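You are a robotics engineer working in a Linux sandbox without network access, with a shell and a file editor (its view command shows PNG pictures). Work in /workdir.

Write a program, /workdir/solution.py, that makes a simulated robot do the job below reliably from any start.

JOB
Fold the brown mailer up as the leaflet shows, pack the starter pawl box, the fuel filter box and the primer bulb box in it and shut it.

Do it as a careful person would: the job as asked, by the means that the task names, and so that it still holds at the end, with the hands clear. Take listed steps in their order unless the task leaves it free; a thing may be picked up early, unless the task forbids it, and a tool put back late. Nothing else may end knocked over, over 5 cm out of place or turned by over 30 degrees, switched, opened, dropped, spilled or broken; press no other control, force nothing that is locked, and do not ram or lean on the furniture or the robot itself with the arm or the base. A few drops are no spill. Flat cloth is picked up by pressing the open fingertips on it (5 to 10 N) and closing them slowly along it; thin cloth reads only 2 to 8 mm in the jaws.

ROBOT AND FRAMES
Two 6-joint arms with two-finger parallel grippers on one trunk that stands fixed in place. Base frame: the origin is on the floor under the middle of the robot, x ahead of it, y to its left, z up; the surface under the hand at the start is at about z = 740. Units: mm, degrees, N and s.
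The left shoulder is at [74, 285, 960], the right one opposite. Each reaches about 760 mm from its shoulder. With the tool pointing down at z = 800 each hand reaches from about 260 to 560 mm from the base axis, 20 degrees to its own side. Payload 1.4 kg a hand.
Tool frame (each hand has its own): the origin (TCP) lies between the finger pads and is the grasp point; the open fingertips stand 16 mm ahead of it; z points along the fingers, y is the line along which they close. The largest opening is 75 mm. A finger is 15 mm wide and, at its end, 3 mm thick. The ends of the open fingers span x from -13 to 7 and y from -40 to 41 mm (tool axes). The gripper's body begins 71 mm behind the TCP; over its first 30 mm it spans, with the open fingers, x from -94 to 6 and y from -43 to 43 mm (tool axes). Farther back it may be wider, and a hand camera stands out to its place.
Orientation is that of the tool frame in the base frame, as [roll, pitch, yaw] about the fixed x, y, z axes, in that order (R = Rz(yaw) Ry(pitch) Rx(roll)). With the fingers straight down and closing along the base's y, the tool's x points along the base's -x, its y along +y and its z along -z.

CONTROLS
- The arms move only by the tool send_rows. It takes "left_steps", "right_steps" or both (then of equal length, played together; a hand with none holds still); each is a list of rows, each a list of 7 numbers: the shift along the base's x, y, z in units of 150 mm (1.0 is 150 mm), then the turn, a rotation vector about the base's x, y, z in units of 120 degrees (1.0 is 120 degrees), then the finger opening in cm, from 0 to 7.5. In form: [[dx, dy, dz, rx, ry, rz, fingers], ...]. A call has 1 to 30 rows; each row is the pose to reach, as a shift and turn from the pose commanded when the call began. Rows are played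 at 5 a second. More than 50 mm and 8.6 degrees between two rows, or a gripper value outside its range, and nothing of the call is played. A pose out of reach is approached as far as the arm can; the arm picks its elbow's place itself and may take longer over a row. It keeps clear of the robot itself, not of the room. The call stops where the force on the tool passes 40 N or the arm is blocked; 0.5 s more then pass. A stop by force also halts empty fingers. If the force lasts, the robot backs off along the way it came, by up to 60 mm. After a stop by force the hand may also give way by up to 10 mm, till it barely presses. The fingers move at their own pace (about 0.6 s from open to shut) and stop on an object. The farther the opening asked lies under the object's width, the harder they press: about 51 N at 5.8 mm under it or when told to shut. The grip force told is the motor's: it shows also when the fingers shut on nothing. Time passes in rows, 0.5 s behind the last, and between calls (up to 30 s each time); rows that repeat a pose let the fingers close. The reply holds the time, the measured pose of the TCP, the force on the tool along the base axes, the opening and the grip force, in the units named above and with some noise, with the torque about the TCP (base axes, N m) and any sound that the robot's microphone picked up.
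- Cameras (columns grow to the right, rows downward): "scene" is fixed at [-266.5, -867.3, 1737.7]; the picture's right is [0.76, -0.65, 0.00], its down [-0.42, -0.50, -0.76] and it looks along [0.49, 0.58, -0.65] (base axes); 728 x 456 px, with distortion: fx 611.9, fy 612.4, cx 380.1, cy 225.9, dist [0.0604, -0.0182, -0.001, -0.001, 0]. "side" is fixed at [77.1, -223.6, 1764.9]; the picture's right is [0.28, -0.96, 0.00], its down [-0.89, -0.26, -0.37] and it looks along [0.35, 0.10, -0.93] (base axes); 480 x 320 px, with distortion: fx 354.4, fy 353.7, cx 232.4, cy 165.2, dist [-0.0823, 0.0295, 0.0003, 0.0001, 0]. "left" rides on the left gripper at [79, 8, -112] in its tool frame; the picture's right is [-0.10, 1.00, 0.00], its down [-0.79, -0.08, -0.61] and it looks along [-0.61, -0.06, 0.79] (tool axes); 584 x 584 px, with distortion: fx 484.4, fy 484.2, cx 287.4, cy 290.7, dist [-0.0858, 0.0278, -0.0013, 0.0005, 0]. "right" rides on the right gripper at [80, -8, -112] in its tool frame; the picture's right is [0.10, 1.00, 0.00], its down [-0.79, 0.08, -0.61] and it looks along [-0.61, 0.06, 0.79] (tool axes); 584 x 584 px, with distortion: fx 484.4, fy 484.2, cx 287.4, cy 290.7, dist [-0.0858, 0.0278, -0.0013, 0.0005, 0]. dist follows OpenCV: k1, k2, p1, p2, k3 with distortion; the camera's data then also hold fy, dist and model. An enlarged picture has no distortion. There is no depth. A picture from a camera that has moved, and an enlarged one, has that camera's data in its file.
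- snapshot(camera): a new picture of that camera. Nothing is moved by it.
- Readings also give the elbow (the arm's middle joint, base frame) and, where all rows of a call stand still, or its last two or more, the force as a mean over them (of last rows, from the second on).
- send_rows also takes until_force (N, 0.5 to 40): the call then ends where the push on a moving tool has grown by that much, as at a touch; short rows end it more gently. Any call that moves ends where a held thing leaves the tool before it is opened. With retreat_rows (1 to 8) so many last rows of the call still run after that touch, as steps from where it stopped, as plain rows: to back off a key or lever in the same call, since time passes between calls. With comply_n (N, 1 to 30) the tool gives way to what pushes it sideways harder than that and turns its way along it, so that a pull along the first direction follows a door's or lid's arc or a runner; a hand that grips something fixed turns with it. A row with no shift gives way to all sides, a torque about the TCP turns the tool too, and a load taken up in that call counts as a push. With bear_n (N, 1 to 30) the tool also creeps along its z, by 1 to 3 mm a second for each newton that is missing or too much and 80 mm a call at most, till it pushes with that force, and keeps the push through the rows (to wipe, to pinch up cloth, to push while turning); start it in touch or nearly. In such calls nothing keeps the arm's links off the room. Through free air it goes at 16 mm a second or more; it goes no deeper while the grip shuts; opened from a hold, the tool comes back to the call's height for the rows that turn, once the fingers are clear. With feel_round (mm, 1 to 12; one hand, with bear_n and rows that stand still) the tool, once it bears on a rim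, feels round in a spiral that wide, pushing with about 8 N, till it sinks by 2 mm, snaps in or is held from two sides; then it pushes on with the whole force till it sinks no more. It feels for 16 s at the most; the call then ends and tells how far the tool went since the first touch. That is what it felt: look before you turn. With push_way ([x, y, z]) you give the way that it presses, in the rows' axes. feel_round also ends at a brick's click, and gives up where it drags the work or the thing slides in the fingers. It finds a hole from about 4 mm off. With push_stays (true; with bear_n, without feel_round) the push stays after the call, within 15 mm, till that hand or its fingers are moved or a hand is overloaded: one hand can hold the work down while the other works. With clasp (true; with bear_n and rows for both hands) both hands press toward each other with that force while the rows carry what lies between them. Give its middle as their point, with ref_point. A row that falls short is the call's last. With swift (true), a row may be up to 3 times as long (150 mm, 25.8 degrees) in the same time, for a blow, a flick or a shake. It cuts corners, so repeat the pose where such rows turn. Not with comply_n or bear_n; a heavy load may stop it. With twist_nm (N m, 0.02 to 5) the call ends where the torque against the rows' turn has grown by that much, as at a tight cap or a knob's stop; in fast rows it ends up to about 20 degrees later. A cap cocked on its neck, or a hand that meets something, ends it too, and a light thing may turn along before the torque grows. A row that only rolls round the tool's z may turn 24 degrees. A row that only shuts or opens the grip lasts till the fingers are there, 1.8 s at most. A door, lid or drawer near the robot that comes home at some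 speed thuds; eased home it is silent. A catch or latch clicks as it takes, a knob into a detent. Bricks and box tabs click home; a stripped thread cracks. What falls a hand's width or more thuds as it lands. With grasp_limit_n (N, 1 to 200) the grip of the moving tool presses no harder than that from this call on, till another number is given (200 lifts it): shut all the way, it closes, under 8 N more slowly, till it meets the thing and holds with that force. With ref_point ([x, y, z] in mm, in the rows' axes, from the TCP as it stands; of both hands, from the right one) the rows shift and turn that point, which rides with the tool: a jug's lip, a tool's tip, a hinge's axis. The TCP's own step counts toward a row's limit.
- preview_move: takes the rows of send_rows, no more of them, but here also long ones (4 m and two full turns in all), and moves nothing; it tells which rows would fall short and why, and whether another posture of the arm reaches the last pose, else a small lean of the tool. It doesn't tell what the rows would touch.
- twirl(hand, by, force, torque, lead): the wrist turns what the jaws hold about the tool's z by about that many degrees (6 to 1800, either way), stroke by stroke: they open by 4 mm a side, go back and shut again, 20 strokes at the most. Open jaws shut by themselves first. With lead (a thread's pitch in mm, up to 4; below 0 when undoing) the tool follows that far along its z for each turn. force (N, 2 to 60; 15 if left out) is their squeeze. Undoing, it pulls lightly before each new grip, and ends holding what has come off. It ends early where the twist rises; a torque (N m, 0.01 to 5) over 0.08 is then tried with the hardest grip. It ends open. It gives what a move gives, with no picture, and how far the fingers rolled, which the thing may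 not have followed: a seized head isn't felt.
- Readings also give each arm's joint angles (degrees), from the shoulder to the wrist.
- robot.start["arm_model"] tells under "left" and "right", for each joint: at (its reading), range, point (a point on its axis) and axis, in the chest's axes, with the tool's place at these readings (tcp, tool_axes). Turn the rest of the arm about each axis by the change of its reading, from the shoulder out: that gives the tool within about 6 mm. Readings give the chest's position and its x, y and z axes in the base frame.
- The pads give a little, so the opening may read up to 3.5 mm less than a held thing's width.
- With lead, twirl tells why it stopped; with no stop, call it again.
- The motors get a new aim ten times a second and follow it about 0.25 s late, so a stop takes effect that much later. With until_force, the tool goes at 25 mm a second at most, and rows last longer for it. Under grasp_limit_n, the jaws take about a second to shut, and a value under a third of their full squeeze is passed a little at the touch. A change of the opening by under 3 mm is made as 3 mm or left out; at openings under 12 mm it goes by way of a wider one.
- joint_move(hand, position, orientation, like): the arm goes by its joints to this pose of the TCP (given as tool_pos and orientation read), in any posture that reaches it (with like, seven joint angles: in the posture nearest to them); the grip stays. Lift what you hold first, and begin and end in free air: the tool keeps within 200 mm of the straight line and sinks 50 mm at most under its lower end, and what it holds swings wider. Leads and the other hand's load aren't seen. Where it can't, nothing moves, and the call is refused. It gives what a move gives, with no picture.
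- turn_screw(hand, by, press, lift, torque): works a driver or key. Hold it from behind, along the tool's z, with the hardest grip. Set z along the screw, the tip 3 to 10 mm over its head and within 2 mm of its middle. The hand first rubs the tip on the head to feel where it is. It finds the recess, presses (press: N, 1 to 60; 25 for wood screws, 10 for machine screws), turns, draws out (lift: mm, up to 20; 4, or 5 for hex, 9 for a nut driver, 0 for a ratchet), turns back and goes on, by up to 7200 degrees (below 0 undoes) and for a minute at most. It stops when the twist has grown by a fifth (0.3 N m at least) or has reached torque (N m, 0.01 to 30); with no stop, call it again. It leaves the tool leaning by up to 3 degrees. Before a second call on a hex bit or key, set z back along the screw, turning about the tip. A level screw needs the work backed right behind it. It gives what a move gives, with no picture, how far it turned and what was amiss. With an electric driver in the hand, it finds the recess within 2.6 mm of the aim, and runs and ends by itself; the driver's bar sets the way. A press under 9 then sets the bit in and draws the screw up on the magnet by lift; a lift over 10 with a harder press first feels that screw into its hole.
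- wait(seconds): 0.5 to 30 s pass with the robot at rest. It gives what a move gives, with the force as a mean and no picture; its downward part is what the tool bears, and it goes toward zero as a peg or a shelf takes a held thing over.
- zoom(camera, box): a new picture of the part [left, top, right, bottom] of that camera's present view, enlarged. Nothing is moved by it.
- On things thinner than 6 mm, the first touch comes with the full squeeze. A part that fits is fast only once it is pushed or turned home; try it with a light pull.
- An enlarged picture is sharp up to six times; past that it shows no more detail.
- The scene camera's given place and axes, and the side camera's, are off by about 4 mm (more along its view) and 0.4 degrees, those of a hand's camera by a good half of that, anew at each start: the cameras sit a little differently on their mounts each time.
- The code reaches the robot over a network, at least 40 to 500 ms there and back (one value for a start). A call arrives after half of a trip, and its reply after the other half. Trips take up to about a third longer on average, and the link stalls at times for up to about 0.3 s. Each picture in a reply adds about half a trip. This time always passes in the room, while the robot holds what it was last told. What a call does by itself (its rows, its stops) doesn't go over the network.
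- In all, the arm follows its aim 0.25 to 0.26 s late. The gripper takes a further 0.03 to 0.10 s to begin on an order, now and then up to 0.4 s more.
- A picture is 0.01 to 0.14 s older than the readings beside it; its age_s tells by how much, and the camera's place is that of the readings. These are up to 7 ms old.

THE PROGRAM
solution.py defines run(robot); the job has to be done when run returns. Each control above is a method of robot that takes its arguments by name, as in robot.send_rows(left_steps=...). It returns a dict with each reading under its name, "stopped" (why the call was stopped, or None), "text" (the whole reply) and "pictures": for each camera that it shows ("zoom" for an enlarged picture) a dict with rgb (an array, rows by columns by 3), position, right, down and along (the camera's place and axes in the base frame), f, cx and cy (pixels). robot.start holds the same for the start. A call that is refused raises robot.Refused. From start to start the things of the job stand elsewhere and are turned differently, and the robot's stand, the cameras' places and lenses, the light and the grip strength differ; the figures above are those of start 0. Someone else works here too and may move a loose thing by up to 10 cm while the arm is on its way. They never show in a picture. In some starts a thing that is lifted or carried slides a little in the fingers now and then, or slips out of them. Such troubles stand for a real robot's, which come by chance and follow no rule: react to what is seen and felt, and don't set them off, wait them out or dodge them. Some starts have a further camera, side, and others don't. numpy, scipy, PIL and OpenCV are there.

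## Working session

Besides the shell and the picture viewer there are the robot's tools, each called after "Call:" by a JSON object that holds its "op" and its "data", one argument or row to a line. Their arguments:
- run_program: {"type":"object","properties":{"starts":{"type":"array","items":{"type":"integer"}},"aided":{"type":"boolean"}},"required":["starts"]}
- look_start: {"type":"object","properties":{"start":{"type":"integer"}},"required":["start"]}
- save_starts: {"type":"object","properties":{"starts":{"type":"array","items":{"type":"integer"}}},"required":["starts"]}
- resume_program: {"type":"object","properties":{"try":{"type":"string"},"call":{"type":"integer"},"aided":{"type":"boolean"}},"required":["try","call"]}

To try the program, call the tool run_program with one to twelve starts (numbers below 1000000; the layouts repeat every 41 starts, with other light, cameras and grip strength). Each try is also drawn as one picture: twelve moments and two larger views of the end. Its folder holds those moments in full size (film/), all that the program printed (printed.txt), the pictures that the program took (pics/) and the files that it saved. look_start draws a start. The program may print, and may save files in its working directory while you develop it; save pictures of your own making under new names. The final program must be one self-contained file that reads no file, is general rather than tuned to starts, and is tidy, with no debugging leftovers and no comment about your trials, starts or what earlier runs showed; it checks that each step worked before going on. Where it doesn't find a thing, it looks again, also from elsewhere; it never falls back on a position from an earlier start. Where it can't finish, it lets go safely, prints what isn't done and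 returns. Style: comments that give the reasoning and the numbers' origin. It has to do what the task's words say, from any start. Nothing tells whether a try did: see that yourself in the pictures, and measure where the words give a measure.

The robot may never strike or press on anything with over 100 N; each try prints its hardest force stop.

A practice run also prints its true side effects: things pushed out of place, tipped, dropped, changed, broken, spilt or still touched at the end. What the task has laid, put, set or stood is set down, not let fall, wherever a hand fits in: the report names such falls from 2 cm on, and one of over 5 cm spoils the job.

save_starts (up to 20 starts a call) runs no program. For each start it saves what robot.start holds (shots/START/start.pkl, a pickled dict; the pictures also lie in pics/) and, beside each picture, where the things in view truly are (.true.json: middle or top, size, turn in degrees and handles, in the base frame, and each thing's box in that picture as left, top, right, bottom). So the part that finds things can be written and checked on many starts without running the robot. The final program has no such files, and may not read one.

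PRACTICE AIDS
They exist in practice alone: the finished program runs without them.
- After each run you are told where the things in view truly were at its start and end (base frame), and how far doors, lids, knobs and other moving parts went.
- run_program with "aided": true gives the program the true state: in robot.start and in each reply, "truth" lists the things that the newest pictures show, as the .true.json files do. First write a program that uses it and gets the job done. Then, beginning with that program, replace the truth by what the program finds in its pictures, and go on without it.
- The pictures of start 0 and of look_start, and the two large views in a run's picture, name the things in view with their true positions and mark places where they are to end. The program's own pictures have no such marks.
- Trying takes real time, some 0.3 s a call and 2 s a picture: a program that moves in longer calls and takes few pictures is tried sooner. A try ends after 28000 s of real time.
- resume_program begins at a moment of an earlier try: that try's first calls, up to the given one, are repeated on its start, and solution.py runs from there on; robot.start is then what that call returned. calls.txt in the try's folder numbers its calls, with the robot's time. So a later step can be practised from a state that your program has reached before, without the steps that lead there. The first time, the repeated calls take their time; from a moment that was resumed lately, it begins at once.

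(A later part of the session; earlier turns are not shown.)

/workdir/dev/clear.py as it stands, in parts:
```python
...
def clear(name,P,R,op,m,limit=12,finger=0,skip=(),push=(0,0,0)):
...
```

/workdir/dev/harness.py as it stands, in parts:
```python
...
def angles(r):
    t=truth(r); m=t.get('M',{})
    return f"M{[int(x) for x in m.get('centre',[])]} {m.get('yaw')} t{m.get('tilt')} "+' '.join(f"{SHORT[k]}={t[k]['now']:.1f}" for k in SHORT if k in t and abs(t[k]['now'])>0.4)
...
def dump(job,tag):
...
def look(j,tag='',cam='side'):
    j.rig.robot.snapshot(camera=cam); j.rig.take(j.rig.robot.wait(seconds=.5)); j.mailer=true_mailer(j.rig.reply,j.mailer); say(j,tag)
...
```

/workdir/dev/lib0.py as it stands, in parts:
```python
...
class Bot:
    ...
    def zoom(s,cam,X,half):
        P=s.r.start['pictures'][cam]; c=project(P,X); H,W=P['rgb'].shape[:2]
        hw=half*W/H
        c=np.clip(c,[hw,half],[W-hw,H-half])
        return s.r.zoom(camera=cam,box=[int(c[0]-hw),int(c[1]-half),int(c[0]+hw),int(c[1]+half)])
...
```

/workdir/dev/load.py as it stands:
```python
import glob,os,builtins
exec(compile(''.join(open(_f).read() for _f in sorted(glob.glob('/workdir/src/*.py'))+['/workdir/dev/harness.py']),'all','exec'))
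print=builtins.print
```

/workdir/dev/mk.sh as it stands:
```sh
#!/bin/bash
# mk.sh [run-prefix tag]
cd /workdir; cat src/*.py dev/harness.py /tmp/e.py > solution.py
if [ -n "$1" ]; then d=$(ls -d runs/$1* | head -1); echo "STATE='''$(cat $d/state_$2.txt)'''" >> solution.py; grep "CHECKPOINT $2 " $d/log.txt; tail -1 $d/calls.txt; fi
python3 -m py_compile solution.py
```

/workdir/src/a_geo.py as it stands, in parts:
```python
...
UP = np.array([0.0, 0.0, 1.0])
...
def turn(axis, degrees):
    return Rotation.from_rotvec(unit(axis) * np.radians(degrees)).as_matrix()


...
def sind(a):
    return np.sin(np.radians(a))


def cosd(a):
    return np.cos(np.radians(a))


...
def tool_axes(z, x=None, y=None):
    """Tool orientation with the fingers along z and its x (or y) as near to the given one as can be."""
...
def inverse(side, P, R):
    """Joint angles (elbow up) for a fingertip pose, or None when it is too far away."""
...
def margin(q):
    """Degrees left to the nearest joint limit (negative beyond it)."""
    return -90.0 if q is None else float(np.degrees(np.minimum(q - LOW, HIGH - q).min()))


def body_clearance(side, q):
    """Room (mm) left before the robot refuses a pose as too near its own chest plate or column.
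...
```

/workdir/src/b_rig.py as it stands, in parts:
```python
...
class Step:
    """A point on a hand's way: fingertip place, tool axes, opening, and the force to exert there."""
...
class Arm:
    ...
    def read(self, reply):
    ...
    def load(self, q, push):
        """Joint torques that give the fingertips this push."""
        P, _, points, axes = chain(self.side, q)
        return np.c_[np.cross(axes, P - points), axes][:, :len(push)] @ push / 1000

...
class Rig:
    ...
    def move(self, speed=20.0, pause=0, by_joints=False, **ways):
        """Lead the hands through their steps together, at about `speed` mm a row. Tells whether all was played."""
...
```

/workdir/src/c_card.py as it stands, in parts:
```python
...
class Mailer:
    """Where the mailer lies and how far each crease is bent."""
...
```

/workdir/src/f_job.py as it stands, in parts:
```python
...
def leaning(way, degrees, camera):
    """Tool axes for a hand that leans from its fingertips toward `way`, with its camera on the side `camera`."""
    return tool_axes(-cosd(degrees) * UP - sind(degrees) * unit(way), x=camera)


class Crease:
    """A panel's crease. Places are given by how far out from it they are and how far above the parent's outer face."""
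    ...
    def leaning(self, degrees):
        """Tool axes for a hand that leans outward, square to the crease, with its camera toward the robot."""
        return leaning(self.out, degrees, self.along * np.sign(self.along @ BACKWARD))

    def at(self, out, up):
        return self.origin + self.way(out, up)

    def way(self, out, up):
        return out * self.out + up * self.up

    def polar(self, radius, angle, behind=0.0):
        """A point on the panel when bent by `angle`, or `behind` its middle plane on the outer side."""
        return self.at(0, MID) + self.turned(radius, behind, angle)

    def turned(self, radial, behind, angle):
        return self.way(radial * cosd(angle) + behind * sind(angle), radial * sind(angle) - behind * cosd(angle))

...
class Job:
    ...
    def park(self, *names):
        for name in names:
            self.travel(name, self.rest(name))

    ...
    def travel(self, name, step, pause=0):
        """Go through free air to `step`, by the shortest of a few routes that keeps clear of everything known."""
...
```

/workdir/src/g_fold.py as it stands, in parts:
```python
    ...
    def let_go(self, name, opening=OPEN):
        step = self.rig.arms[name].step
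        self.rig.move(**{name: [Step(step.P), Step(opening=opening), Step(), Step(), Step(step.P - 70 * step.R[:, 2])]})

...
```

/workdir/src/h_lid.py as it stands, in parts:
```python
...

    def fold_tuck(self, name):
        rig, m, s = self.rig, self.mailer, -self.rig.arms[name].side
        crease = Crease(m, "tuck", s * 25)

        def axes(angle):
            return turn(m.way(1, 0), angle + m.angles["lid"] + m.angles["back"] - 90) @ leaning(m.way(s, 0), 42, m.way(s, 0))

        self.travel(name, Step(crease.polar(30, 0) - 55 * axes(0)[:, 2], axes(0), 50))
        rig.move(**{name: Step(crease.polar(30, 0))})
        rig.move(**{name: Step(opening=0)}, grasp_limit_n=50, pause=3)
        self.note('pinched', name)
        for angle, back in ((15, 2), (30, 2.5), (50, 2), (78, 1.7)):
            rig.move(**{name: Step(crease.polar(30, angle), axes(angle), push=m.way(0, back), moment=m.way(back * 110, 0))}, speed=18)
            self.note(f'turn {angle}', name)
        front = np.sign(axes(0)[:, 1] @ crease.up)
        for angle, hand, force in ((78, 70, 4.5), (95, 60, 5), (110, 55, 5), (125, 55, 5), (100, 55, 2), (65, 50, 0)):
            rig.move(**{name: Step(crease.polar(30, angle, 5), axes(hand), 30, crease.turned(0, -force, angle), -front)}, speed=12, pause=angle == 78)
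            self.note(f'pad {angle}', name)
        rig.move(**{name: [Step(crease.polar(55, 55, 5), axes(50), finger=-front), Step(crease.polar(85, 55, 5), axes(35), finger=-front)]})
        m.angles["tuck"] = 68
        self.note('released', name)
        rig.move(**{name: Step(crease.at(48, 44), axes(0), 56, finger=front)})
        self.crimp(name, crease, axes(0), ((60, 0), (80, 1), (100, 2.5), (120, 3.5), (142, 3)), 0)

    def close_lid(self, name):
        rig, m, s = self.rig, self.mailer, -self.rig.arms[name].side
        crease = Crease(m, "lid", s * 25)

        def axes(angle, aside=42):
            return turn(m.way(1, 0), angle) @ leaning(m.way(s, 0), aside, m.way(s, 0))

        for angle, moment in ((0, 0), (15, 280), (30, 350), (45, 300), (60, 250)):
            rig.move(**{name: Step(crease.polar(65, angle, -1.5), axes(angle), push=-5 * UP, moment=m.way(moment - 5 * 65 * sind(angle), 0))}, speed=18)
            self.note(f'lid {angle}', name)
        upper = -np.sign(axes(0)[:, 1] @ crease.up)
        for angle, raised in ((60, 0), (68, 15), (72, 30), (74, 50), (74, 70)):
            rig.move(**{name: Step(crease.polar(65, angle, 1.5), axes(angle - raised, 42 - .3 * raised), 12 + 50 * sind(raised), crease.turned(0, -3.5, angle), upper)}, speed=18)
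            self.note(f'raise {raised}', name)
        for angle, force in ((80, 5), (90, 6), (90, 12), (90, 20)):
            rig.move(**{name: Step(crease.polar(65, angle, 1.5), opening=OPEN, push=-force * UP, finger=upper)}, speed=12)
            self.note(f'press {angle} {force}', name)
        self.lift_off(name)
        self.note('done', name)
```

```bash
cd /workdir && cat src/d_cam.py dev/clear.py dev/dry.py dev/mont.py; ls runs | tail -5; cat runs/073_start2/log.txt | tail -45 | cut -c1-260
```

```text
# ---------------------------------------------------------------- cameras

class View:
    """One picture with its camera."""

    def __init__(self, picture):
        self.rgb = picture["rgb"]
        self.K = np.array([[picture["f"], 0, picture["cx"]], [0, picture.get("fy", picture["f"]), picture["cy"]], [0, 0, 1.0]])
        self.dist = np.array(picture.get("dist", [0] * 5), float)
        U, _, Vt = np.linalg.svd(np.array([picture["right"], picture["down"], picture["along"]], float).T)
        self.C, self.R = np.array(picture["position"], float), U @ Vt
        self.smooth = cv2.GaussianBlur(self.rgb.astype(np.float32), (0, 0), 0.8)
        self.hidden = np.zeros(self.rgb.shape[:2], bool)

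    def project(self, X):
        c = (np.asarray(X, float) - self.C) @ self.R
        depth = np.maximum(c[..., 2], 1.0)
        x, y = c[..., 0] / depth, c[..., 1] / depth
        k1, k2, p1, p2, k3 = self.dist
        r2 = np.minimum(x * x + y * y, 1.5)
        gain = 1 + r2 * (k1 + r2 * (k2 + r2 * k3))
        x, y = x * gain + 2 * p1 * x * y + p2 * (r2 + 2 * x * x), y * gain + p1 * (r2 + 2 * y * y) + 2 * p2 * x * y
        return np.stack([self.K[0, 0] * x + self.K[0, 2], self.K[1, 1] * y + self.K[1, 2]], -1)

    def rays(self, pixels):
        """Viewing directions in the camera's own axes."""
        flat = cv2.undistortPointsIter(np.asarray(pixels, float).reshape(-1, 1, 2), self.K, self.dist, None, None, (3, 20, 1e-6))
        return np.c_[flat.reshape(-1, 2), np.ones(len(flat))]

    def hide_own_fingers(self, P, R, opening):
        mask = np.zeros(self.hidden.shape, np.uint8)
        for s in (-1, 1):
            corners = [(x, s * (opening / 2 + y), z) for x, thick, z in ((6, 3, 0), (-4, 3, 0), (7, 28, -72), (-60, 20, -72)) for y in (0, thick)]
            cv2.fillConvexPoly(mask, cv2.convexHull(self.project(P + np.array(corners) @ R.T).astype(np.int32)), 1)
        mask[int(.76 * len(mask)):] = 1  # the fingers' rail
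        self.hidden |= cv2.dilate(mask, np.ones((17, 17), np.uint8)) > 0


def card_outline(view):
    """Sub-pixel points on the border of the brown card, with their outward normals."""
    f = view.smooth
    warmth = f[..., 0] - f[..., 2]
    chroma = warmth / (f.sum(2) + 30)
    likely = (chroma > 0.12) & (f[..., 0] > 70) & ~view.hidden
    if likely.sum() < 200:
        return np.zeros((0, 2)), np.zeros((0, 2))
    level = np.median(warmth[likely])
    card = ((chroma > 0.6 * np.median(chroma[likely])) & (warmth > 0.4 * level)).astype(np.uint8)
    loops = [c[:, 0] for c in cv2.findContours(card, cv2.RETR_LIST, cv2.CHAIN_APPROX_NONE)[0] if len(c) > 15]
    if not loops:
        return np.zeros((0, 2)), np.zeros((0, 2))
    x, y = np.vstack(loops).T
    soft = cv2.GaussianBlur(warmth, (0, 0), 1.0)
    slope = np.c_[cv2.Sobel(soft, cv2.CV_32F, 1, 0)[y, x], cv2.Sobel(soft, cv2.CV_32F, 0, 1)[y, x]] / 8
    steep = np.linalg.norm(slope, axis=1)
    height, width = warmth.shape
    keep = (steep > level * 0.06) & (x > 4) & (y > 4) & (x < width - 5) & (y < height - 5) & ~view.hidden[y, x]
    pixels, normals = np.c_[x, y][keep].astype(np.float32), -slope[keep] / steep[keep, None]
    if not keep.any():
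        return pixels, normals
    offsets = np.arange(-3, 3.01, 0.5, dtype=np.float32)
    probe = pixels[:, None] + offsets[None, :, None] * normals[:, None]
    fall = np.maximum(-np.diff(cv2.remap(f[..., 0], probe[..., 0], probe[..., 1], cv2.INTER_LINEAR)), 0) ** 3 + 1e-6
    return pixels + ((fall @ (offsets[:-1] + .25)) / fall.sum(1))[:, None] * normals, normals


def flat_border():
    """Points and outward normals all round the flat blank and its four slots."""
    shapes = [np.array(p[3], np.float32) for p in PANELS.values()]
    slots = [np.array([(88.9, 17.9), (88.9, 41.4), (93.5, 41.4), (93.5, 17.9)], np.float32)[::su * sv] * np.float32([su, sv])
             for su in (1, -1) for sv in (1, -1)]
    points, normals = [], []
    for k, loop in enumerate(shapes + slots):
        for a, b in zip(loop, np.roll(loop, -1, 0)):
            count = max(1, int(np.linalg.norm(b - a) * 2))
            normal = unit([b[1] - a[1], a[0] - b[0]])
            for p in a + (np.arange(count)[:, None] + .5) / count * (b - a):
                beyond = tuple(map(float, p + 0.7 * normal))
                if k >= len(shapes) or all(cv2.pointPolygonTest(s, beyond, False) < 0 for s in shapes):
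                    points.append(p)
                    normals.append(normal)
    return np.array(points), np.array(normals)


BORDER, BORDER_NORMALS = flat_border()
BORDER_TREE = cKDTree(np.hstack([BORDER, 6 * BORDER_NORMALS]))
AHEAD = np.array([0, 0, 150.0])  # a camera's place is expressed at this point before it, where the fingers work


def camera_over_blank(view, mailer, spread=(15, 5)):
    """Pose of the camera in the flat blank's frame, from the blank's outline; None if it does not fit."""
    pixels, normals = card_outline(view)
    if len(pixels) < 100:
        return None
    rays, beside = view.rays(pixels), view.rays(pixels + np.c_[-normals[:, 1], normals[:, 0]])
    C0, R0 = mailer.local(view.C), mailer.axes.T @ view.R
    prior = np.diag(np.repeat([spread[0], np.radians(spread[1])], 3) ** -2.0)

    def pose(x):
        R = Rotation.from_rotvec(x[3:]).as_matrix() @ R0
        return C0 + (R0 - R) @ AHEAD + x[:3], R

    def on_card(x, r):
        C, R = pose(x)
        d = r @ R.T
        depth = (THICK - C[2]) / np.minimum(d[:, 2], -1e-3)
        return C[:2] + depth[:, None] * d[:, :2], depth

    x = np.zeros(6)
    typical = np.median(on_card(x, rays)[1])
    grain = max(1.0, typical / view.K[0, 0] / .6)
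    for scale in (25, 15, 10, 6, 4, 2, 1, .6, .5, .5):
        scale = max(scale, grain / 2)
        a, depth = on_card(x, rays)
        along = on_card(x, beside)[0] - a
        outward = np.c_[-along[:, 1], along[:, 0]] / np.linalg.norm(along, axis=1)[:, None]
        i = BORDER_TREE.query(np.hstack([a, 6 * outward]))[1]
        ok = (depth < 3 * typical) & ((outward * BORDER_NORMALS[i]).sum(1) > .7) & (np.linalg.norm(a - BORDER[i], axis=1) < 3 * scale + 1)
        if ok.sum() < 60:
            return None
        i, near = i[ok], min(typical, 200 * grain) / depth[ok]

        def gaps(x):
            return ((on_card(x, rays[ok])[0] - BORDER[i]) * BORDER_NORMALS[i]).sum(1) * near

        e = gaps(x)
        weight = 1 / np.hypot(scale, e) / 3
        J = np.stack([(gaps(x + 1e-5 * d) - e) / 1e-5 for d in np.eye(6)], 1) * weight[:, None]
        information = J.T @ J + prior
        x = x - np.linalg.solve(information, J.T @ (e * weight) + prior @ x)
    close = abs(e) < grain
    if close.sum() < 200 or np.sqrt(np.mean(np.minimum(abs(e) / grain, 1) ** 2)) > .42:
        return None
    return (*pose(x), np.linalg.inv(information))


def fingertip_rays(view, P, R, opening):
    """Viewing directions of the two open fingers' points, dark against the card; None where they don't stand out."""
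    brightness = view.smooth.max(2)
    found = []
    for s in (-1, 1):
        x0, y0 = (view.project(P + R @ [5, s * (opening / 2 + 1.6), 0]) - [30, 28]).astype(int)
        window = brightness[y0:y0 + 70, x0:x0 + 60]
        light, dark = np.median(window[:12]), np.percentile(window[45:], 10)
        if light < 1.7 * dark or window[:12].min() < 0.75 * light:
            return None
        _, labels, stats, _ = cv2.connectedComponentsWithStats((window < (light + dark) / 2).astype(np.uint8))
        finger = labels == 1 + stats[1:, 4].argmax()
        top = np.flatnonzero(finger.sum(1) >= 3)[0]
        if top > 55:
            return None
        found.append([x0 + np.flatnonzero(finger[top + 2]).mean(), y0 + top])
    return view.rays(found)


class Sample:
    """One calibration picture: the arm's readings and what its camera saw."""

    def __init__(self, arm, view, fit, tips):
        P, R = chain(arm.side, arm.q)[:2]
        self.name, self.q, self.way, self.torques = arm.name, arm.q, arm.moved, weight_torques(arm.side, arm.q)
        self.mount = R.T @ (view.C - P), R.T @ view.R
        self.C, self.R, covariance = fit
        # what the model cannot explain: about 0.7 mm and 0.2 degrees
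        self.whiten = np.linalg.inv(np.linalg.cholesky(covariance + np.diag(np.repeat([.7, np.radians(.2)], 3) ** 2)))
        self.tips, self.opening = tips, arm.gap


def camera_pose(model, q, way, mount, torques=None):
    P, R = model.pose(q, way, torques)
    return P + R @ (mount[0] + model.camera_shift), R @ model.camera_turn @ mount[1]


def calibrate(arms, samples, mailer, spread=(6, 6, .6)):
    """Fit both arms' models and the blank's place to the samples. Gives the blank and each sample's misfit."""
    n = len(ArmModel.MEAN)

    def unpack(x):
        models = {name: ArmModel(arms[name].side, ArmModel.MEAN + ArmModel.SPREAD * x[k * n:k * n + n]) for k, name in enumerate(HANDS)}
        return models, Mailer(*(np.array([mailer.x, mailer.y, mailer.yaw]) + x[-3:] * spread))

    def misfits(x):
        models, blank = unpack(x)
        out = []
        for s in samples:
            model = models[s.name]
            C, R = camera_pose(model, s.q, s.way, s.mount, s.torques)
            R = blank.axes.T @ R
            pose = s.whiten @ np.r_[blank.local(C) - s.C + (R - s.R) @ AHEAD, rotvec(R @ s.R.T)]
            tips = np.zeros(4)
            if s.tips is not None:
                points = np.array([[5.7, side * (s.opening / 2 + 1.6), 0] for side in (-1, 1)])
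                seen = (points - s.mount[0] - model.camera_shift) @ model.camera_turn @ s.mount[1]
                tips = (seen[:, :2] - seen[:, 2:] * s.tips[:, :2]).ravel() / .8
            out.append(np.r_[pose, tips])
        return np.array(out)

    start = np.r_[np.concatenate([(arms[name].model.numbers - ArmModel.MEAN) / ArmModel.SPREAD for name in HANDS]), 0, 0, 0]
    x = least_squares(lambda x: np.r_[misfits(x).ravel(), x], start, loss="soft_l1", f_scale=2, ftol=1e-3).x
    models, blank = unpack(x)
    for name in HANDS:
        arms[name].model = models[name]
    return blank, np.linalg.norm(misfits(x)[:, :6], axis=1)
exec(open('/workdir/dev/load.py').read())
def _box(x,y,z,d=5):
    g=np.stack(np.meshgrid(*[np.linspace(a,b,max(2,int(abs(b-a)/d)+1)) for a,b in (x,y,z)],indexing='ij'),-1)
    m=np.zeros(g.shape[:3],bool); m[[0,-1]]=1; m[:,[0,-1]]=1; m[:,:,[0,-1]]=1; return g[m]
def _cyl(a,b,r):
    a,b=np.array(a,float),np.array(b,float); w=unit(b-a); e=unit(cross(w,[.3,.5,.8])); f=cross(w,e); t=np.radians(np.arange(0,360,15))
    ring=np.cos(t)[:,None]*e+np.sin(t)[:,None]*f
    return np.vstack([p+r*ring for p in np.linspace(a,b,int(np.linalg.norm(b-a)/6)+2)]+[p+k*r*ring for p in(a,b) for k in(0,.35,.7)])
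def _finger():
    out=[]
    for z in np.arange(0,73.1,2):
        lo=np.interp(z,[0,21,40,51,59,63,73],[-6,-23,-41,-56,-76,-96,-96]); th=np.interp(z,[0,20,60,73],[3,6.5,25,26])
        out.append(_box((lo,7),(0,th),(-z,-z),4))
    return np.vstack(out)
FG=_finger()
def hand_points(side,op):
    parts={'f+':FG+[0,op/2,0],'f-':(FG+[0,op/2,0])*[1,-1,1],'rack':_box((-96,8),(-max(40,op/2+26),max(40,op/2+26)),(-86,-74)),'rail':_box((-94,7),(-43,43),(-98,-84)),
      'motor':np.vstack([_cyl((-44,0,-98),(-44,0,-212),29),_box((-95,-73),(-15,15),(-122,-98))]),'cam':np.vstack([_box((73,99),(8*side-13,8*side+13),(-150,-124)),_cyl((-15,0,-135),(80,8*side,-135),5)])}
    return parts
def arm_points(name,P,R,op):
    side=1 if name=='left' else -1; q=inverse(side,np.asarray(P,float),R); parts={k:P+v@R.T for k,v in hand_points(side,op).items()}
    if q is not None:
        _,_,p,a=chain(side,q); parts['j5']=_cyl(p[4],p[4]+100*a[4],31); parts['link']=np.vstack([_cyl(p[3],p[4],33),_cyl(p[3]-45*a[3],p[3]+45*a[3],36)]); parts['fore']=_cyl(p[2],p[3],36)
    return q,parts
def _poly_dist(poly,X):
    poly=np.array(poly,float); a=poly; b=np.roll(poly,-1,0); d=X[:,None]-a; e=b-a
    t=np.clip((d*e).sum(2)/np.maximum((e*e).sum(1),1e-9),0,1); dist=np.linalg.norm(d-t[...,None]*e,axis=2).min(1)
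    c=((a[:,1]>X[:,None,1])!=(b[:,1]>X[:,None,1]))&(X[:,None,0]<a[:,0]+(X[:,None,1]-a[:,1])*e[:,0]/np.where(e[:,1]==0,1e-9,e[:,1]))
    return np.where(c.sum(1)%2==1,0,dist)
def clear(name,P,R,op,m,limit=12,finger=0,skip=(),push=(0,0,0)):
    P=np.asarray(P,float)-finger*op/2*R[:,1]; side=1 if name=='left' else -1
    q,parts=arm_points(name,P,R,op); out=[]
    names=np.concatenate([[k]*len(v) for k,v in parts.items()]); X=np.vstack(list(parts.values()))
    for n,(Rp,t) in m.frames().items():
        if n in skip: continue
        L=(X-t)@Rp; near=abs(L[:,2]-MID)<limit+2
        if not near.any(): continue
        d=np.hypot(_poly_dist(PANELS[n][3],L[near,:2]),np.maximum(abs(L[near,2]-MID)-MID,0)); i=d.argmin()
        if d[i]<limit:
            T=(X[near][d<d[i]+.7]-P)@R; out.append(f"{n}:{d[i]:.0f}({names[near][i]} x{T[:,0].mean():.0f} z{T[:,2].max():.0f}..{T[:,2].min():.0f})")
    far=np.linalg.norm(X-P,axis=1)>40+op/2; low=X[far,2].min()-BENCH
    if low<limit: out.append(f"bench:{low:.0f}")
    if q is None: return 'UNREACH '+' '.join(out)
    c=posed(name,P,R,op,push)[1]
    return f"m{margin(q):.0f}/{margin(c):.0f} b{body_clearance(side,c):.0f} "+' '.join(out)
def between(l,r):
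    A=np.vstack(list(arm_points('left',*l[:3])[1].values())); B=np.vstack(list(arm_points('right',*r[:3])[1].values()))
    a,b=posed('left',*l),posed('right',*r)
    return f"arms {cKDTree(A).query(B)[0].min():.0f} cmd {armgap(a[1],a[2],b[1],b[2],False):.0f}" if a and b else 'unreach'
# dry.py run-prefix : plays solution.py on a kinematic stand-in, from the last reply of that run
import sys,pickle,glob,os,runpy,numpy as np,copy
from scipy.spatial.transform import Rotation
os.makedirs('/tmp/dry',exist_ok=True); d=sorted(glob.glob(f'/workdir/runs/{sys.argv[1]}*'))[0]
L=pickle.load(open(d+'/rec.pkl','rb')); os.chdir('/tmp/dry'); open('log.txt','w')
G=runpy.run_path('/workdir/solution.py')
last=[r for n,k,r in L if 'left_tool_pos' in r][-1]
clock0=None
if 'STATE' in G:
    tag=[f for f in glob.glob(d+'/state_*.txt') if open(f).read()==G['STATE']][0].split('state_')[1][:-4]
    n=int([l for l in open(d+'/log.txt') if l.startswith('CHECKPOINT '+tag+' ')][0].split()[-1]); last=[r for _,k,r in L[:n+1] if 'left_tool_pos' in r][-1]
pics={}
for n,k,r in L: pics.update(r.get('pictures',{}))
base=pickle.load(open('/workdir/shots/2/start.pkl','rb'))['pictures']
class Fake:
    class Refused(Exception): pass
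    def __init__(s):
        s.r=dict(last,stopped=None,text='',pictures={**base,**pics,'zoom':base['scene']}); s.start=s.r; s.n=0; s.t0=s.r['clock']
        s.cmd={}
        if 'STATE' in G:
            j=G['restore'](s,G['STATE'])
            for n,a in j.rig.arms.items():
                P,R=G['chain'](a.side,a.aim)[:2]; s.cmd[n]=(P-16*R[:,2],R)
    def out(s,dt):
        s.r=dict(s.r,clock=s.r['clock']+dt); s.n+=1
        for n,(P,R) in s.cmd.items(): s.r[n+'_tool_pos']=list(P); s.r[n+'_orientation']=list(Rotation.from_matrix(R).as_euler('xyz',degrees=True))
        return dict(s.r)
    def joint_move(s,hand,position,orientation,like=None):
        s.cmd[hand]=np.array(position),Rotation.from_euler('xyz',orientation,degrees=True).as_matrix(); return s.out(3)
    def send_rows(s,**k):
        for n in('left','right'):
            if n+'_steps' in k:
                rows=k[n+'_steps']; r=np.array(rows[-1]); P,R=s.cmd[n]; s.cmd[n]=P+150*r[:3],Rotation.from_rotvec(np.radians(120*r[3:6])).as_matrix()@R; s.r[n+'_opening']=r[6]*10
        return s.out(.8+.2*len(rows))
    def wait(s,seconds): return s.out(seconds+.3)
    def snapshot(s,**k): return s.out(.4)
    zoom=snapshot
f=Fake(); G['run'](f); t=open('log.txt').read()
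print(t if len(sys.argv)>2 else '\n'.join(l for l in t.split('\n') if ' miss [' not in l)); print('calls',f.n,'time',round(f.r['clock']-f.t0))
import sys,glob,cv2,numpy as np,os
# usage: mont.py run cols width [pattern|indices]
run=sys.argv[1]
if run=='last': run=sorted(glob.glob('/workdir/runs/*'),key=os.path.getmtime)[-1]
else: run=sorted(glob.glob(f'/workdir/runs/{run}*'))[0]
cols=int(sys.argv[2]); W=int(sys.argv[3])
fs=sorted(glob.glob(run+'/pics/*.png'))
fs=[f for f in fs if not os.path.basename(f).startswith('000')]
for a in sys.argv[4:]:
    if a=='film': fs=sorted(glob.glob(run+'/film/*.png'))
    elif ':' in a: fs=fs[slice(*[int(x) if x else None for x in a.split(':')])]
    elif a[0].isdigit(): fs=[fs[int(x)] for x in a.split(',') if x]
    else: fs=[f for f in fs if any(x in os.path.basename(f) for x in a.split(','))]
ims=[]
for f in fs:
    im=cv2.imread(f); im=cv2.resize(im,(W,int(im.shape[0]*W/im.shape[1])),interpolation=cv2.INTER_AREA)
    cv2.putText(im,os.path.basename(f)[:-4],(3,14),0,0.5,(0,255,255),1); ims.append(im)
rows=[]
for i in range(0,len(ims),cols):
    r=ims[i:i+cols]; H=max(x.shape[0] for x in r)
    r=[np.pad(x,((0,H-x.shape[0]),(0,0),(0,0))) for x in r]+[np.zeros((H,W,3),np.uint8)]*(cols-len(r))
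    rows.append(np.hstack(r))
cv2.imwrite('/tmp/m.png',np.vstack(rows)); print(run,len(ims))
069_start2
070_start2
071_start2
072_start2
073_start2
push 105 l [-77.6  44.  121.6] miss [ 0.9 -0.4 -0.1] F[ 1.8  0.6 -0.7] o52 M[397, 4, 741] -90.0 t0 F=90.3 B=90.1 L=-2.4 T=-1.0 RO=89.6 RT=86.5 RI=92.9 LT=93.7 Rw=83.7 Lw=106.3
push 125 l [-63.6  48.5 122.7] miss [0.6 1.9 1.4] F[ 1.2  0.8 -0.3] o47 M[397, 4, 741] -90.0 t0 F=90.3 B=89.8 L=-4.1 T=-1.0 RO=89.6 RT=86.5 RI=92.9 LT=93.7 Rw=83.7 Lw=125.7
push 142 l [-57.1  51.8 119.3] miss [-2.9  1.3 -1.5] F[ 2.1  1.2 -0.4] o39 M[397, 4, 741] -90.0 t0 F=90.3 B=89.5 L=-4.7 T=-1.0 RO=89.6 RT=86.5 RI=92.9 LT=93.7 Rw=83.7 Lw=137.8
crimped l [-49.6  53.8 120.1] miss [-6.6  1.5  0.6] F[ 3.6  1.  -1.5] o20 M[398, 3, 742] -91.0 t0 F=90.3 B=89.6 L=-1.8 T=-2.6 RO=89.6 RT=86.5 RI=92.9 LT=93.7 Rw=83.7 Lw=156.9
opened l [-43.6  28.7 118.2] miss [-0.6 -0.6 -2.7] F[0.3 0.3 0.3] o75 M[398, 3, 741] -91.0 t0 F=90.3 B=89.6 L=-2.6 T=-1.1 RO=89.6 RT=86.4 RI=92.9 LT=93.7 Rw=83.7 Lw=83.3
done l [-135.2   28.1  157.7] miss [ 0.5 -1.2 -0.7] F[-0.6 -0.3  0.5] o75 M[398, 3, 741] -91.0 t0 F=90.3 B=89.9 L=-1.6 T=-1.1 RO=89.6 RT=86.4 RI=92.9 LT=93.7 Rw=83.6 Lw=83.2
CHECKPOINT wings clock 852.8 calls 48
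travel left 0.0 1 [47.1 36.7]
pinched l [-25.7  66.8 200.1] miss [-0.7  0.6 -3.8] F[-0.1 -0.1  0.1] o2 M[398, 3, 741] -91.0 t0 F=90.3 B=89.8 L=-3.3 T=-0.5 RO=89.6 RT=86.4 RI=92.9 LT=93.7 Rw=83.6 Lw=83.2
turn 15 l [-26.4  57.7 199.6] miss [-1.4 -0.8 -3.8] F[ 1.6  3.5 -1.7] o2 M[398, 3, 741] -91.0 t0 F=90.3 B=89.7 L=-2.2 T=13.0 RO=89.6 RT=86.4 RI=92.9 LT=93.7 Rw=83.6 Lw=83.2
turn 30 l [-26.7  49.7 197.2] miss [-1.7 -1.4 -3.7] F[ 2.8  5.9 -2.9] o2 M[398, 3, 742] -91.0 t0 F=90.3 B=89.5 L=-1.0 T=26.9 RO=89.6 RT=86.4 RI=92.9 LT=93.7 Rw=83.6 Lw=83.2
turn 50 l [-26.5  41.  191.5] miss [-1.5 -1.7 -3.2] F[ 1.8  5.1 -1.3] o2 M[398, 3, 742] -91.0 t0 F=90.3 B=89.3 T=46.2 RO=89.6 RT=86.4 RI=92.9 LT=93.7 Rw=83.6 Lw=83.2
turn 78 l [-26.2  35.4 179.8] miss [-1.2 -0.  -2.3] F[-2.7 -2.2  2. ] o2 M[398, 3, 742] -91.0 t0 F=90.3 B=89.2 T=74.5 RO=89.6 RT=86.4 RI=92.9 LT=93.7 Rw=83.6 Lw=83.2
pad 78 l [-25.9  27.  168.5] miss [-0.9 -3.8 -4.7] F[ 2.   3.1 -5. ] o30 M[398, 3, 741] -91.0 t0 F=90.3 B=90.2 L=4.8 T=60.0 RO=89.6 RT=86.4 RI=92.9 LT=93.7 Rw=83.6 Lw=83.2
pad 95 l [-27.2  25.1 163.4] miss [-2.2 -0.8 -2.4] F[ 0.9  1.1 -5.4] o30 M[398, 3, 741] -91.0 t0 F=90.3 B=91.1 L=10.1 T=44.7 RO=89.6 RT=86.4 RI=92.9 LT=93.7 Rw=83.6 Lw=83.2
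pad 110 l [-29.5  27.4 157.5] miss [-4.5  2.6 -1.1] F[-0.6 -0.8 -3.7] o30 M[398, 3, 741] -91.0 t0 F=90.3 B=91.2 L=12.1 T=38.1 RO=89.6 RT=86.4 RI=92.9 LT=93.7 Rw=83.6 Lw=83.2
pad 125 l [-30.3  33.7 153.7] miss [-5.3  7.   2.8] F[ 0.5  0.9 -3.7] o30 M[398, 3, 741] -91.0 t0 F=90.3 B=91.2 L=11.7 T=38.5 RO=89.6 RT=86.4 RI=92.9 LT=93.7 Rw=83.6 Lw=83.2
pad 100 l [-32.3  25.4 156.7] miss [-7.3  0.8 -7.2] F[-0.4 -1.  -0.8] o30 M[398, 3, 742] -91.0 t0 F=90.8 B=91.2 L=12.8 T=36.8 RO=89.6 RT=86.4 RI=92.9 LT=93.7 Rw=83.6 Lw=83.2
pad 65 l [-25.6  29.7 181.6] miss [-0.6 -0.4 -0.3] F[-0.1 -0.2  0.1] o30 M[398, 3, 741] -91.0 t0 F=90.3 B=91.2 L=2.4 T=36.7 RO=89.6 RT=86.4 RI=92.9 LT=93.7 Rw=83.6 Lw=83.2
released l [-26.9 -10.8 222.6] miss [-1.9  0.9 -0.6] F[-0.3 -0.3  0.3] o30 M[398, 3, 741] -91.0 t0 F=90.3 B=91.1 L=1.6 T=36.0 RO=89.6 RT=86.4 RI=92.9 LT=93.7 Rw=83.6 Lw=83.2
push 60 l [-23.7  54.6 200.1] miss [ 1.3 -2.2  1. ] F[ 0.1  0.3 -0. ] o56 M[398, 3, 741] -91.0 t0 F=90.3 B=90.2 L=-1.6 T=35.1 RO=89.6 RT=86.4 RI=92.9 LT=93.7 Rw=83.6 Lw=83.2
push 80 l [-26.5  45.2 176.8] miss [-1.5 -4.6 -8.7] F[ 0.2 -0.1 -0.3] o56 M[398, 3, 741] -91.0 t0 F=90.3 B=90.2 L=-1.5 T=35.0 RO=89.6 RT=86.4 RI=92.9 LT=93.7 Rw=83.6 Lw=83.2
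push 100 l [-32.5  45.6 160.8] miss [-7.5 -1.8 -9.6] F[ 0.6  0.3 -0.8] o56 M[398, 3, 741] -91.0 t0 F=90.3 B=90.2 L=-1.5 T=35.0 RO=89.6 RT=86.4 RI=92.9 LT=93.7 Rw=83.6 Lw=83.2
push 120 l [-32.5  52.9 146.1] miss [-7.5  4.9 -9.4] F[ 0.4  0.3 -0.7] o49 M[398, 3, 741] -91.0 t0 F=90.3 B=90.1 L=-1.8 T=33.8 RO=89.6 RT=86.4 RI=92.9 LT=93.7 Rw=83.6 Lw=83.2
push 142 l [-28.   77.7 151.9] miss [-3.  25.9 10.1] F[ 0.3 -0.5 -1.1] o39 M[398, 3, 741] -91.0 t0 F=90.3 B=89.8 L=-5.7 T=24.5 RO=89.6 RT=86.4 RI=92.9 LT=93.7 Rw=83.6 Lw=83.2
crimped l [-26.7  73.9 154.6] miss [-1.7 10.9 24.7] F[ 1.1 -0.2 -0.9] o34 M[397, 4, 741] -91.0 t0 F=90.3 B=89.6 T=5.9 RO=89.6 RT=86.4 RI=92.9 LT=93.7 Rw=83.6 Lw=83.2
travel right 0.0 1 [ 11.6 122.4]
CHECKPOINT tuck clock 895.5 calls 71
lid 0 l [-24.3  72.9 156. ] miss [ 0.7 16.3 26.4] F[ 2.6  0.6 -7.9] o34 M[402, -4, 741] -84.0 t0 F=90.2 B=89.8 T=9.6 RT=86.4 RI=92.9 LO=89.6 LT=93.7 LI=85.6 Rw=83.6 Lw=83.1
lid 15 l [-22.1  60.1 159.9] miss [ 2.9 20.4 32.7] F[ 2.4  1.2 -7.2] o34 M[406, -6, 742] -82.0 t0 F=90.2 B=90.3 L=9.5 T=18.1 RT=86.4 RI=92.9 LO=89.6 LT=93.7 LI=85.6 Rw=83.6 Lw=83.1
lid 30 l [-12.9  45.6 161.3] miss [12.1 21.4 40.8] F[ 0.8  0.3 -6.6] o34 M[409, -7, 742] -80.0 t0 F=90.2 B=91.2 L=18.4 T=25.0 RT=86.2 RI=93.1 LO=89.6 LT=93.5 LI=85.8 Rw=83.5 Lw=83.1
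lid 45 l [-13.4  32.7 161.5] miss [11.6 21.9 51.5] F[ 2.6  2.3 -9.3] o34 M[417, -9, 747] -77.0 t3 F=90.2 B=90.7 L=29.8 T=31.5 RT=86.2 RI=93.1 LO=89.6 LT=95.0 LI=85.4 Rw=84.9 Lw=84.4
lid 60 l [-34.2  -6.4  77.2] miss [ -9.2  -7.  -19.3] F[-0.4 -0.5 -2.4] o34 M[431, 34, 741] -76.0 t0 F=90.0 B=91.2 L=79.5 T=-14.6 RT=86.2 RI=93.1 LO=89.6 LT=94.3 LI=85.5 Rw=88.8 Lw=88.5
raise 0 l [-33.3  -8.   77.2] miss [ -8.3  -7.2 -16.7] F[ 0.2 -0.9 -1.3] o34 M[429, 32, 742] -77.0 t0 F=89.9 B=91.2 L=80.2 T=-15.8 RT=86.2 RI=93.1 LO=89.6 LT=93.9 LI=85.5 Rw=88.8 Lw=88.8
raise 15 l [-26.1 -14.3  77. ] miss [-1.1 -4.7 -4.1] F[ 0.3  0.4 -3.6] o34 M[424, 27, 741] -73.0 t0 F=89.0 B=91.2 L=78.2 T=-17.0 RT=86.2 RI=93.1 LO=89.6 LT=93.9 LI=85.5 Rw=88.8 Lw=88.8
raise 30 l [-24.4 -16.   77.3] miss [0.6 1.6 2.8] F[-0.9 -2.7 -2.1] o37 M[423, 27, 741] -71.0 t0 F=89.1 B=91.2 L=73.1 T=-15.3 RT=86.2 RI=93.1 LO=89.6 LT=93.8 LI=85.5 Rw=88.7 Lw=88.7
raise 50 l [-24.6 -19.3  79.6] miss [0.4 8.3 5.1] F[-0.2 -3.  -2.8] o51 M[421, 23, 741] -71.0 t0 F=89.4 B=91.2 L=70.6 T=-26.0 RT=86.2 RI=93.1 LO=89.6 LT=93.8 LI=85.5 Rw=88.6 Lw=88.6
raise 70 l [-25.1 -25.7  88.4] miss [-0.1  8.3  5.8] F[-0.1 -2.5 -1.4] o59 M[419, 22, 741] -71.0 t0 F=89.4 B=91.2 L=69.5 T=-46.3 RT=86.2 RI=93.1 LO=89.6 LT=93.8 LI=85.5 Rw=88.6 Lw=88.6
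press 80 5 l [-24.4 -32.4  79.4] miss [ 0.6 11.4  3.9] F[-0.2 -1.1 -2.4] o75 M[420, 23, 741] -71.0 t0 F=89.4 B=91.1 L=76.1 T=-39.6 RT=86.2 RI=93.1 LO=89.6 LT=93.8 LI=85.5 Rw=88.7 Lw=88.7
press 90 6 l [-24.1 -33.2  67. ] miss [ 0.9 11.9  2.8] F[ 0.3 -0.9 -5.7] o75 M[420, 23, 741] -71.0 t0 F=89.4 B=91.2 L=85.7 T=-50.4 RT=86.2 RI=93.1 LO=89.6 LT=93.8 LI=85.5 Rw=88.9 Lw=88.9
press 90 12 l [-24.1 -33.8  63.4] miss [ 0.9 11.3 -0.8] F[-0.4 -1.3 -9.7] o75 M[420, 23, 741] -71.0 t0 F=89.4 B=91.2 L=88.7 T=-53.5 RT=86.2 RI=93.1 LO=89.6 LT=93.8 LI=85.5 Rw=89.0 Lw=89.0
press 90 20 l [-25.7 -33.3  61.8] miss [-0.7 11.8 -2.5] F[ -0.5  -1.6 -17. ] o75 M[420, 23, 741] -71.0 t0 F=89.4 B=91.2 L=88.8 T=-52.7 RT=86.2 RI=93.1 LO=89.6 LT=93.8 LI=85.5 Rw=89.0 Lw=89.0
done l [-29.1 -43.8 163.3] miss [-4.1  1.3 -1. ] F[-0.1 -0.1  0.5] o75 M[418, 23, 741] -72.0 t0 F=89.4 B=91.1 L=54.3 T=-18.2 RT=86.2 RI=93.1 LO=89.6 LT=93.8 LI=85.5 Rw=88.2 Lw=88.2
travel left 0.0 2 [  2.6 124.4]
 M[418, 23, 741] -72.0 t0 T=-18.2 RT=86.2 LO=89.6 LT=93.8 LI=85.5 Rw=88.2 Lw=88.2
```

View /workdir/start0/pics/000_scene.png

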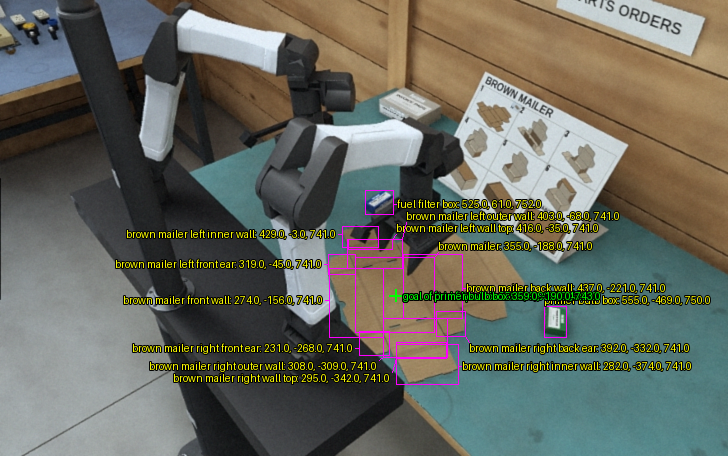

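```bash
cd /workdir && cat dev/load.py && python3 - <<'E'
import json
t=json.load(open('shots/2/pics/000_scene.true.json')) if False else None
import glob
f=glob.glob('shots/2/**/*scene*.true.json',recursive=True)[0]; t=json.load(open(f))
for x in (t if isinstance(t,list) else t.get('things',t)):
    if any(k in x['name'] for k in('tuck','lid','right inner')) or x['name']=='brown mailer': print(x)
E
cat > /tmp/s.py <<'E'
exec(open('/workdir/dev/clear.py').read())
A=dict(front=90,back=90,outerR=90,topR=90,innerR=90,outerL=90,topL=90,innerL=90,frontearR=90,frontearL=90,backearR=90,backearL=90,wingR=88,wingL=88)
name='left'; s=-1
for (x,y,yaw) in ((400,0,-90),(400,-60,-90),(400,0,-75),(400,0,-105),(440,0,-90)):
  for cam in (1,-1):
    out=[]
    for lean in (42,60,70,80,90,100,110):
        ok=[]
        for T in range(0,181,5):
            m=Mailer(x,y,yaw,A); c=Crease(m,'tuck',s*62)
            R=turn(m.way(1,0),T)@tool_axes(-cosd(lean)*UP-sind(lean)*m.way(s,0),x=cam*(cosd(lean)*m.way(s,0)-sind(lean)*UP))
            q=inverse(1,c.polar(28,T),R)
            if margin(q)>3 and body_clearance(1,q)>5: ok.append(T)
        runs=[]; 
        for T in ok:
            if runs and runs[-1][1]==T-5: runs[-1][1]=T
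            else: runs.append([T,T])
        out.append(f"{lean}:{runs}")
    print(x,y,yaw,cam,*out)
E
python3 /tmp/s.py
```

```text
import glob,os,builtins
exec(compile(''.join(open(_f).read() for _f in sorted(glob.glob('/workdir/src/*.py'))+['/workdir/dev/harness.py']),'all','exec'))
print=builtins.print
{'name': 'brown mailer', 'centre': [376.0, -56.0, 741.0], 'size': [196.0, 113.0, 3.0], 'yaw': 164.0, 'tilt': 0, 'foot_top_z': [740.0, 743.0], 'box': [343, 192, 455, 243]}
{'name': 'brown mailer lid', 'centre': [328.0, -224.0, 741.0], 'moves': 'turns', 'axis': [-0.96, 0.28, 0.0], 'pivot': [343.0, -171.0, 741.0], 'now': -0.0, 'shut_open': [90.0, 0.0], 'box': [351, 263, 467, 324]}
{'name': 'brown mailer right lid wing', 'centre': [222.0, -194.0, 741.0], 'handles': [[197.0, -198.0, 741.0]], 'moves': 'turns', 'axis': [0.28, 0.96, 0.0], 'pivot': [245.0, -198.0, 741.0], 'now': 0.0, 'shut_open': [90.0, 0.0], 'box': [320, 270, 354, 320]}
{'name': 'brown mailer tuck flap', 'centre': [305.0, -303.0, 741.0], 'handles': [[299.0, -323.0, 741.0]], 'moves': 'turns', 'axis': [-0.96, 0.28, 0.0], 'pivot': [313.0, -276.0, 741.0], 'now': -0.0, 'shut_open': [90.0, 0.0], 'box': [357, 316, 468, 354]}
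{'name': 'brown mailer right inner wall', 'centre': [185.0, -1.0, 741.0], 'handles': [[162.0, 5.0, 741.0]], 'moves': 'turns', 'axis': [0.28, 0.96, 0.0], 'pivot': [214.0, -10.0, 741.0], 'now': 0.0, 'shut_open': [90.0, 0.0], 'box': [276, 201, 305, 245]}
{'name': 'brown mailer left lid wing', 'centre': [434.0, -255.0, 741.0], 'handles': [[452.0, -272.0, 741.0]], 'moves': 'turns', 'axis': [-0.28, -0.96, 0.0], 'pivot': [412.0, -246.0, 741.0], 'now': 0.0, 'shut_open': [90.0, 0.0], 'box': [455, 264, 497, 313]}
400 0 -90 1 42:[[0, 80]] 60:[[0, 75]] 70:[[0, 75]] 80:[[0, 80]] 90:[[0, 70]] 100:[] 110:[[125, 180]]
400 0 -90 -1 42:[[0, 80]] 60:[[0, 85]] 70:[[0, 85]] 80:[[35, 95]] 90:[[65, 180]] 100:[[125, 180]] 110:[[130, 180]]
400 -60 -90 1 42:[[0, 80]] 60:[[0, 80]] 70:[[0, 80]] 80:[[0, 80]] 90:[[0, 80]] 100:[[90, 100]] 110:[]
400 -60 -90 -1 42:[[20, 80]] 60:[[30, 85]] 70:[[40, 90]] 80:[[55, 100]] 90:[[65, 180]] 100:[[85, 180]] 110:[[110, 180]]
400 0 -75 1 42:[[0, 80]] 60:[[0, 75]] 70:[[0, 70]] 80:[[0, 65]] 90:[[0, 45]] 100:[] 110:[]
400 0 -75 -1 42:[[50, 75]] 60:[[45, 75]] 70:[[50, 75]] 80:[[60, 75]] 90:[[115, 170]] 100:[[90, 180]] 110:[[105, 180]]
400 0 -105 1 42:[[0, 80]] 60:[[0, 85]] 70:[[0, 85]] 80:[[10, 15], [55, 80]] 90:[] 100:[[180, 180]] 110:[[165, 180]]
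400 0 -105 -1 42:[[0, 85]] 60:[[0, 90]] 70:[[0, 95]] 80:[[5, 65]] 90:[] 100:[[180, 180]] 110:[[170, 180]]
440 0 -90 1 42:[[0, 80]] 60:[[0, 80]] 70:[[0, 80]] 80:[[0, 85]] 90:[[0, 100]] 100:[] 110:[[130, 180]]
440 0 -90 -1 42:[[0, 85]] 60:[[0, 90]] 70:[[0, 95]] 80:[[30, 105]] 90:[[65, 180]] 100:[[120, 180]] 110:[[140, 180]]
```

```bash
cd /workdir && cat > /tmp/s.py <<'E'
exec(open('/workdir/dev/clear.py').read())
A=dict(front=90,back=90,outerR=90,topR=90,innerR=90,outerL=90,topL=90,innerL=90,frontearR=90,frontearL=90,backearR=90,backearL=90,wingR=88,wingL=88)
name='left'; s=-1
for (x,y,yaw) in ((400,0,-90),(420,0,-90),(380,0,-90)):
 for L in (0,-20):
  for cam in (1,-1):
    out=[]
    for lean in (0,20,30,42,55,65):
        ok=[]
        for H in range(0,121,1):
            m=Mailer(x,y,yaw,A|{'lid':L*min(1,H/80)}); c=Crease(m,'tuck',s*25)
            R=turn(m.way(1,0),H)@tool_axes(-cosd(lean)*UP-sind(lean)*m.way(s,0),x=cam*(cosd(lean)*m.way(s,0)-sind(lean)*UP))
            q=inverse(1,c.polar(30,H-L*min(1,H/80)),R)
            if margin(q)>3 and body_clearance(1,q)>5: ok.append(H)
        out.append(f"{lean}:{ok[:1]+ok[-1:]}")
    print(x,y,yaw,'L',L,cam,*out)
E
python3 /tmp/s.py
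```

```text
400 0 -90 L 0 1 0:[11, 90] 20:[0, 86] 30:[0, 84] 42:[0, 82] 55:[0, 80] 65:[0, 80]
400 0 -90 L 0 -1 0:[66, 86] 20:[0, 83] 30:[0, 82] 42:[0, 82] 55:[0, 84] 65:[19, 87]
400 0 -90 L -20 1 0:[12, 91] 20:[0, 87] 30:[0, 85] 42:[0, 83] 55:[0, 83] 65:[0, 83]
400 0 -90 L -20 -1 0:[62, 87] 20:[0, 84] 30:[0, 84] 42:[0, 85] 55:[0, 88] 65:[18, 92]
420 0 -90 L 0 1 0:[14, 91] 20:[1, 87] 30:[0, 85] 42:[0, 83] 55:[0, 82] 65:[0, 82]
420 0 -90 L 0 -1 0:[63, 87] 20:[0, 84] 30:[0, 83] 42:[0, 84] 55:[0, 86] 65:[15, 90]
420 0 -90 L -20 1 0:[15, 92] 20:[2, 88] 30:[0, 86] 42:[0, 85] 55:[0, 84] 65:[0, 85]
420 0 -90 L -20 -1 0:[58, 87] 20:[0, 85] 30:[0, 85] 42:[0, 87] 55:[0, 91] 65:[13, 96]
380 0 -90 L 0 1 0:[9, 90] 20:[0, 85] 30:[0, 83] 42:[0, 81] 55:[0, 79] 65:[0, 78]
380 0 -90 L 0 -1 0:[69, 85] 20:[41, 82] 30:[0, 81] 42:[0, 80] 55:[0, 82] 65:[23, 84]
380 0 -90 L -20 1 0:[9, 90] 20:[0, 86] 30:[0, 84] 42:[0, 82] 55:[0, 81] 65:[0, 81]
380 0 -90 L -20 -1 0:[65, 86] 20:[35, 83] 30:[0, 82] 42:[0, 83] 55:[0, 85] 65:[21, 89]
```

```bash
cd /workdir && python3 - <<'E'
s=open('src/h_lid.py').read()
a=s.index("    def fold_tuck"); b=s.index("    def close_lid")
s=s[:a]+'''    def fold_tuck(self, name):
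        rig, m, s = self.rig, self.mailer, -self.rig.arms[name].side

        def crease(lid):
            return Crease(Mailer(m.x, m.y, m.yaw, m.angles | {"lid": lid, "back": 90}), "tuck", s * 25)

        def axes(angle):
            return turn(m.way(1, 0), angle) @ leaning(m.way(s, 0), 42, m.way(s, 0))

        self.travel(name, Step(crease(-2).polar(30, 0) - 55 * axes(0)[:, 2], axes(0), 50))
        rig.move(**{name: Step(crease(-2).polar(30, 0))})
        rig.move(**{name: Step(opening=0)}, grasp_limit_n=50, pause=3)
        self.note('pinched', name)
        for angle, lid, bend, back in ((15, 0, 2, 0), (30, 0, 2.5, 0), (50, -3, 2, .7), (70, -10, 1.8, 2), (82, -23, 1.7, 3), (60, -8, .3, 0), (50, -2, 0, 0)):
            rig.move(**{name: Step(crease(lid).polar(30, angle - lid), axes(angle), push=crease(lid).way(0, -bend - back), moment=m.way(bend * 110, 0))}, speed=18)
            self.note(f'turn {angle}', name)
        rig.move(**{name: [Step(opening=30), Step(), Step(crease(-2).polar(80, 52))]})
        m.angles["tuck"] = 52
        self.note('released', name)
        front = np.sign(axes(0)[:, 1] @ crease(0).up)
        rig.move(**{name: Step(crease(0).at(48, 40), axes(0), 66, finger=front)})
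        for angle, lid, force in ((50, 0, 0), (65, 3, 1.5), (80, 7, 2.7), (95, 7, 3.8), (110, 3, 4.3), (125, 0, 4.3), (142, 0, 3.5)):
            c = crease(lid)
            rig.move(**{name: Step(c.polar(46, angle, 3), axes(0), 46 * sind(max(angle, 90)) + 14, c.turned(0, -force, angle), front)}, speed=14)
            self.note(f'push {angle}', name)
        rig.move(**{name: Step(crease(0).at(-44, 1.5), opening=0)}, grasp_limit_n=45, pause=4)
        self.note('crimped', name)

'''+s[b:]
open('src/h_lid.py','w').write(s)
E
cat > /tmp/e.py <<'E'
def experiment(robot,j,g,m):
    j.fold_tuck('left'); robot.zoom(camera='side',box=[130,90,250,190]); j.let_go('right',30); j.park('right'); dump(j,'tuck'); robot.zoom(camera='side',box=[130,90,250,190])
    j.close_lid('left'); j.park('left'); look(j); robot.zoom(camera='side',box=[130,90,250,190])
E
dev/mk.sh 073 wings
```

```text
CHECKPOINT wings clock 852.8 calls 48
476 927.6 s zoom
```

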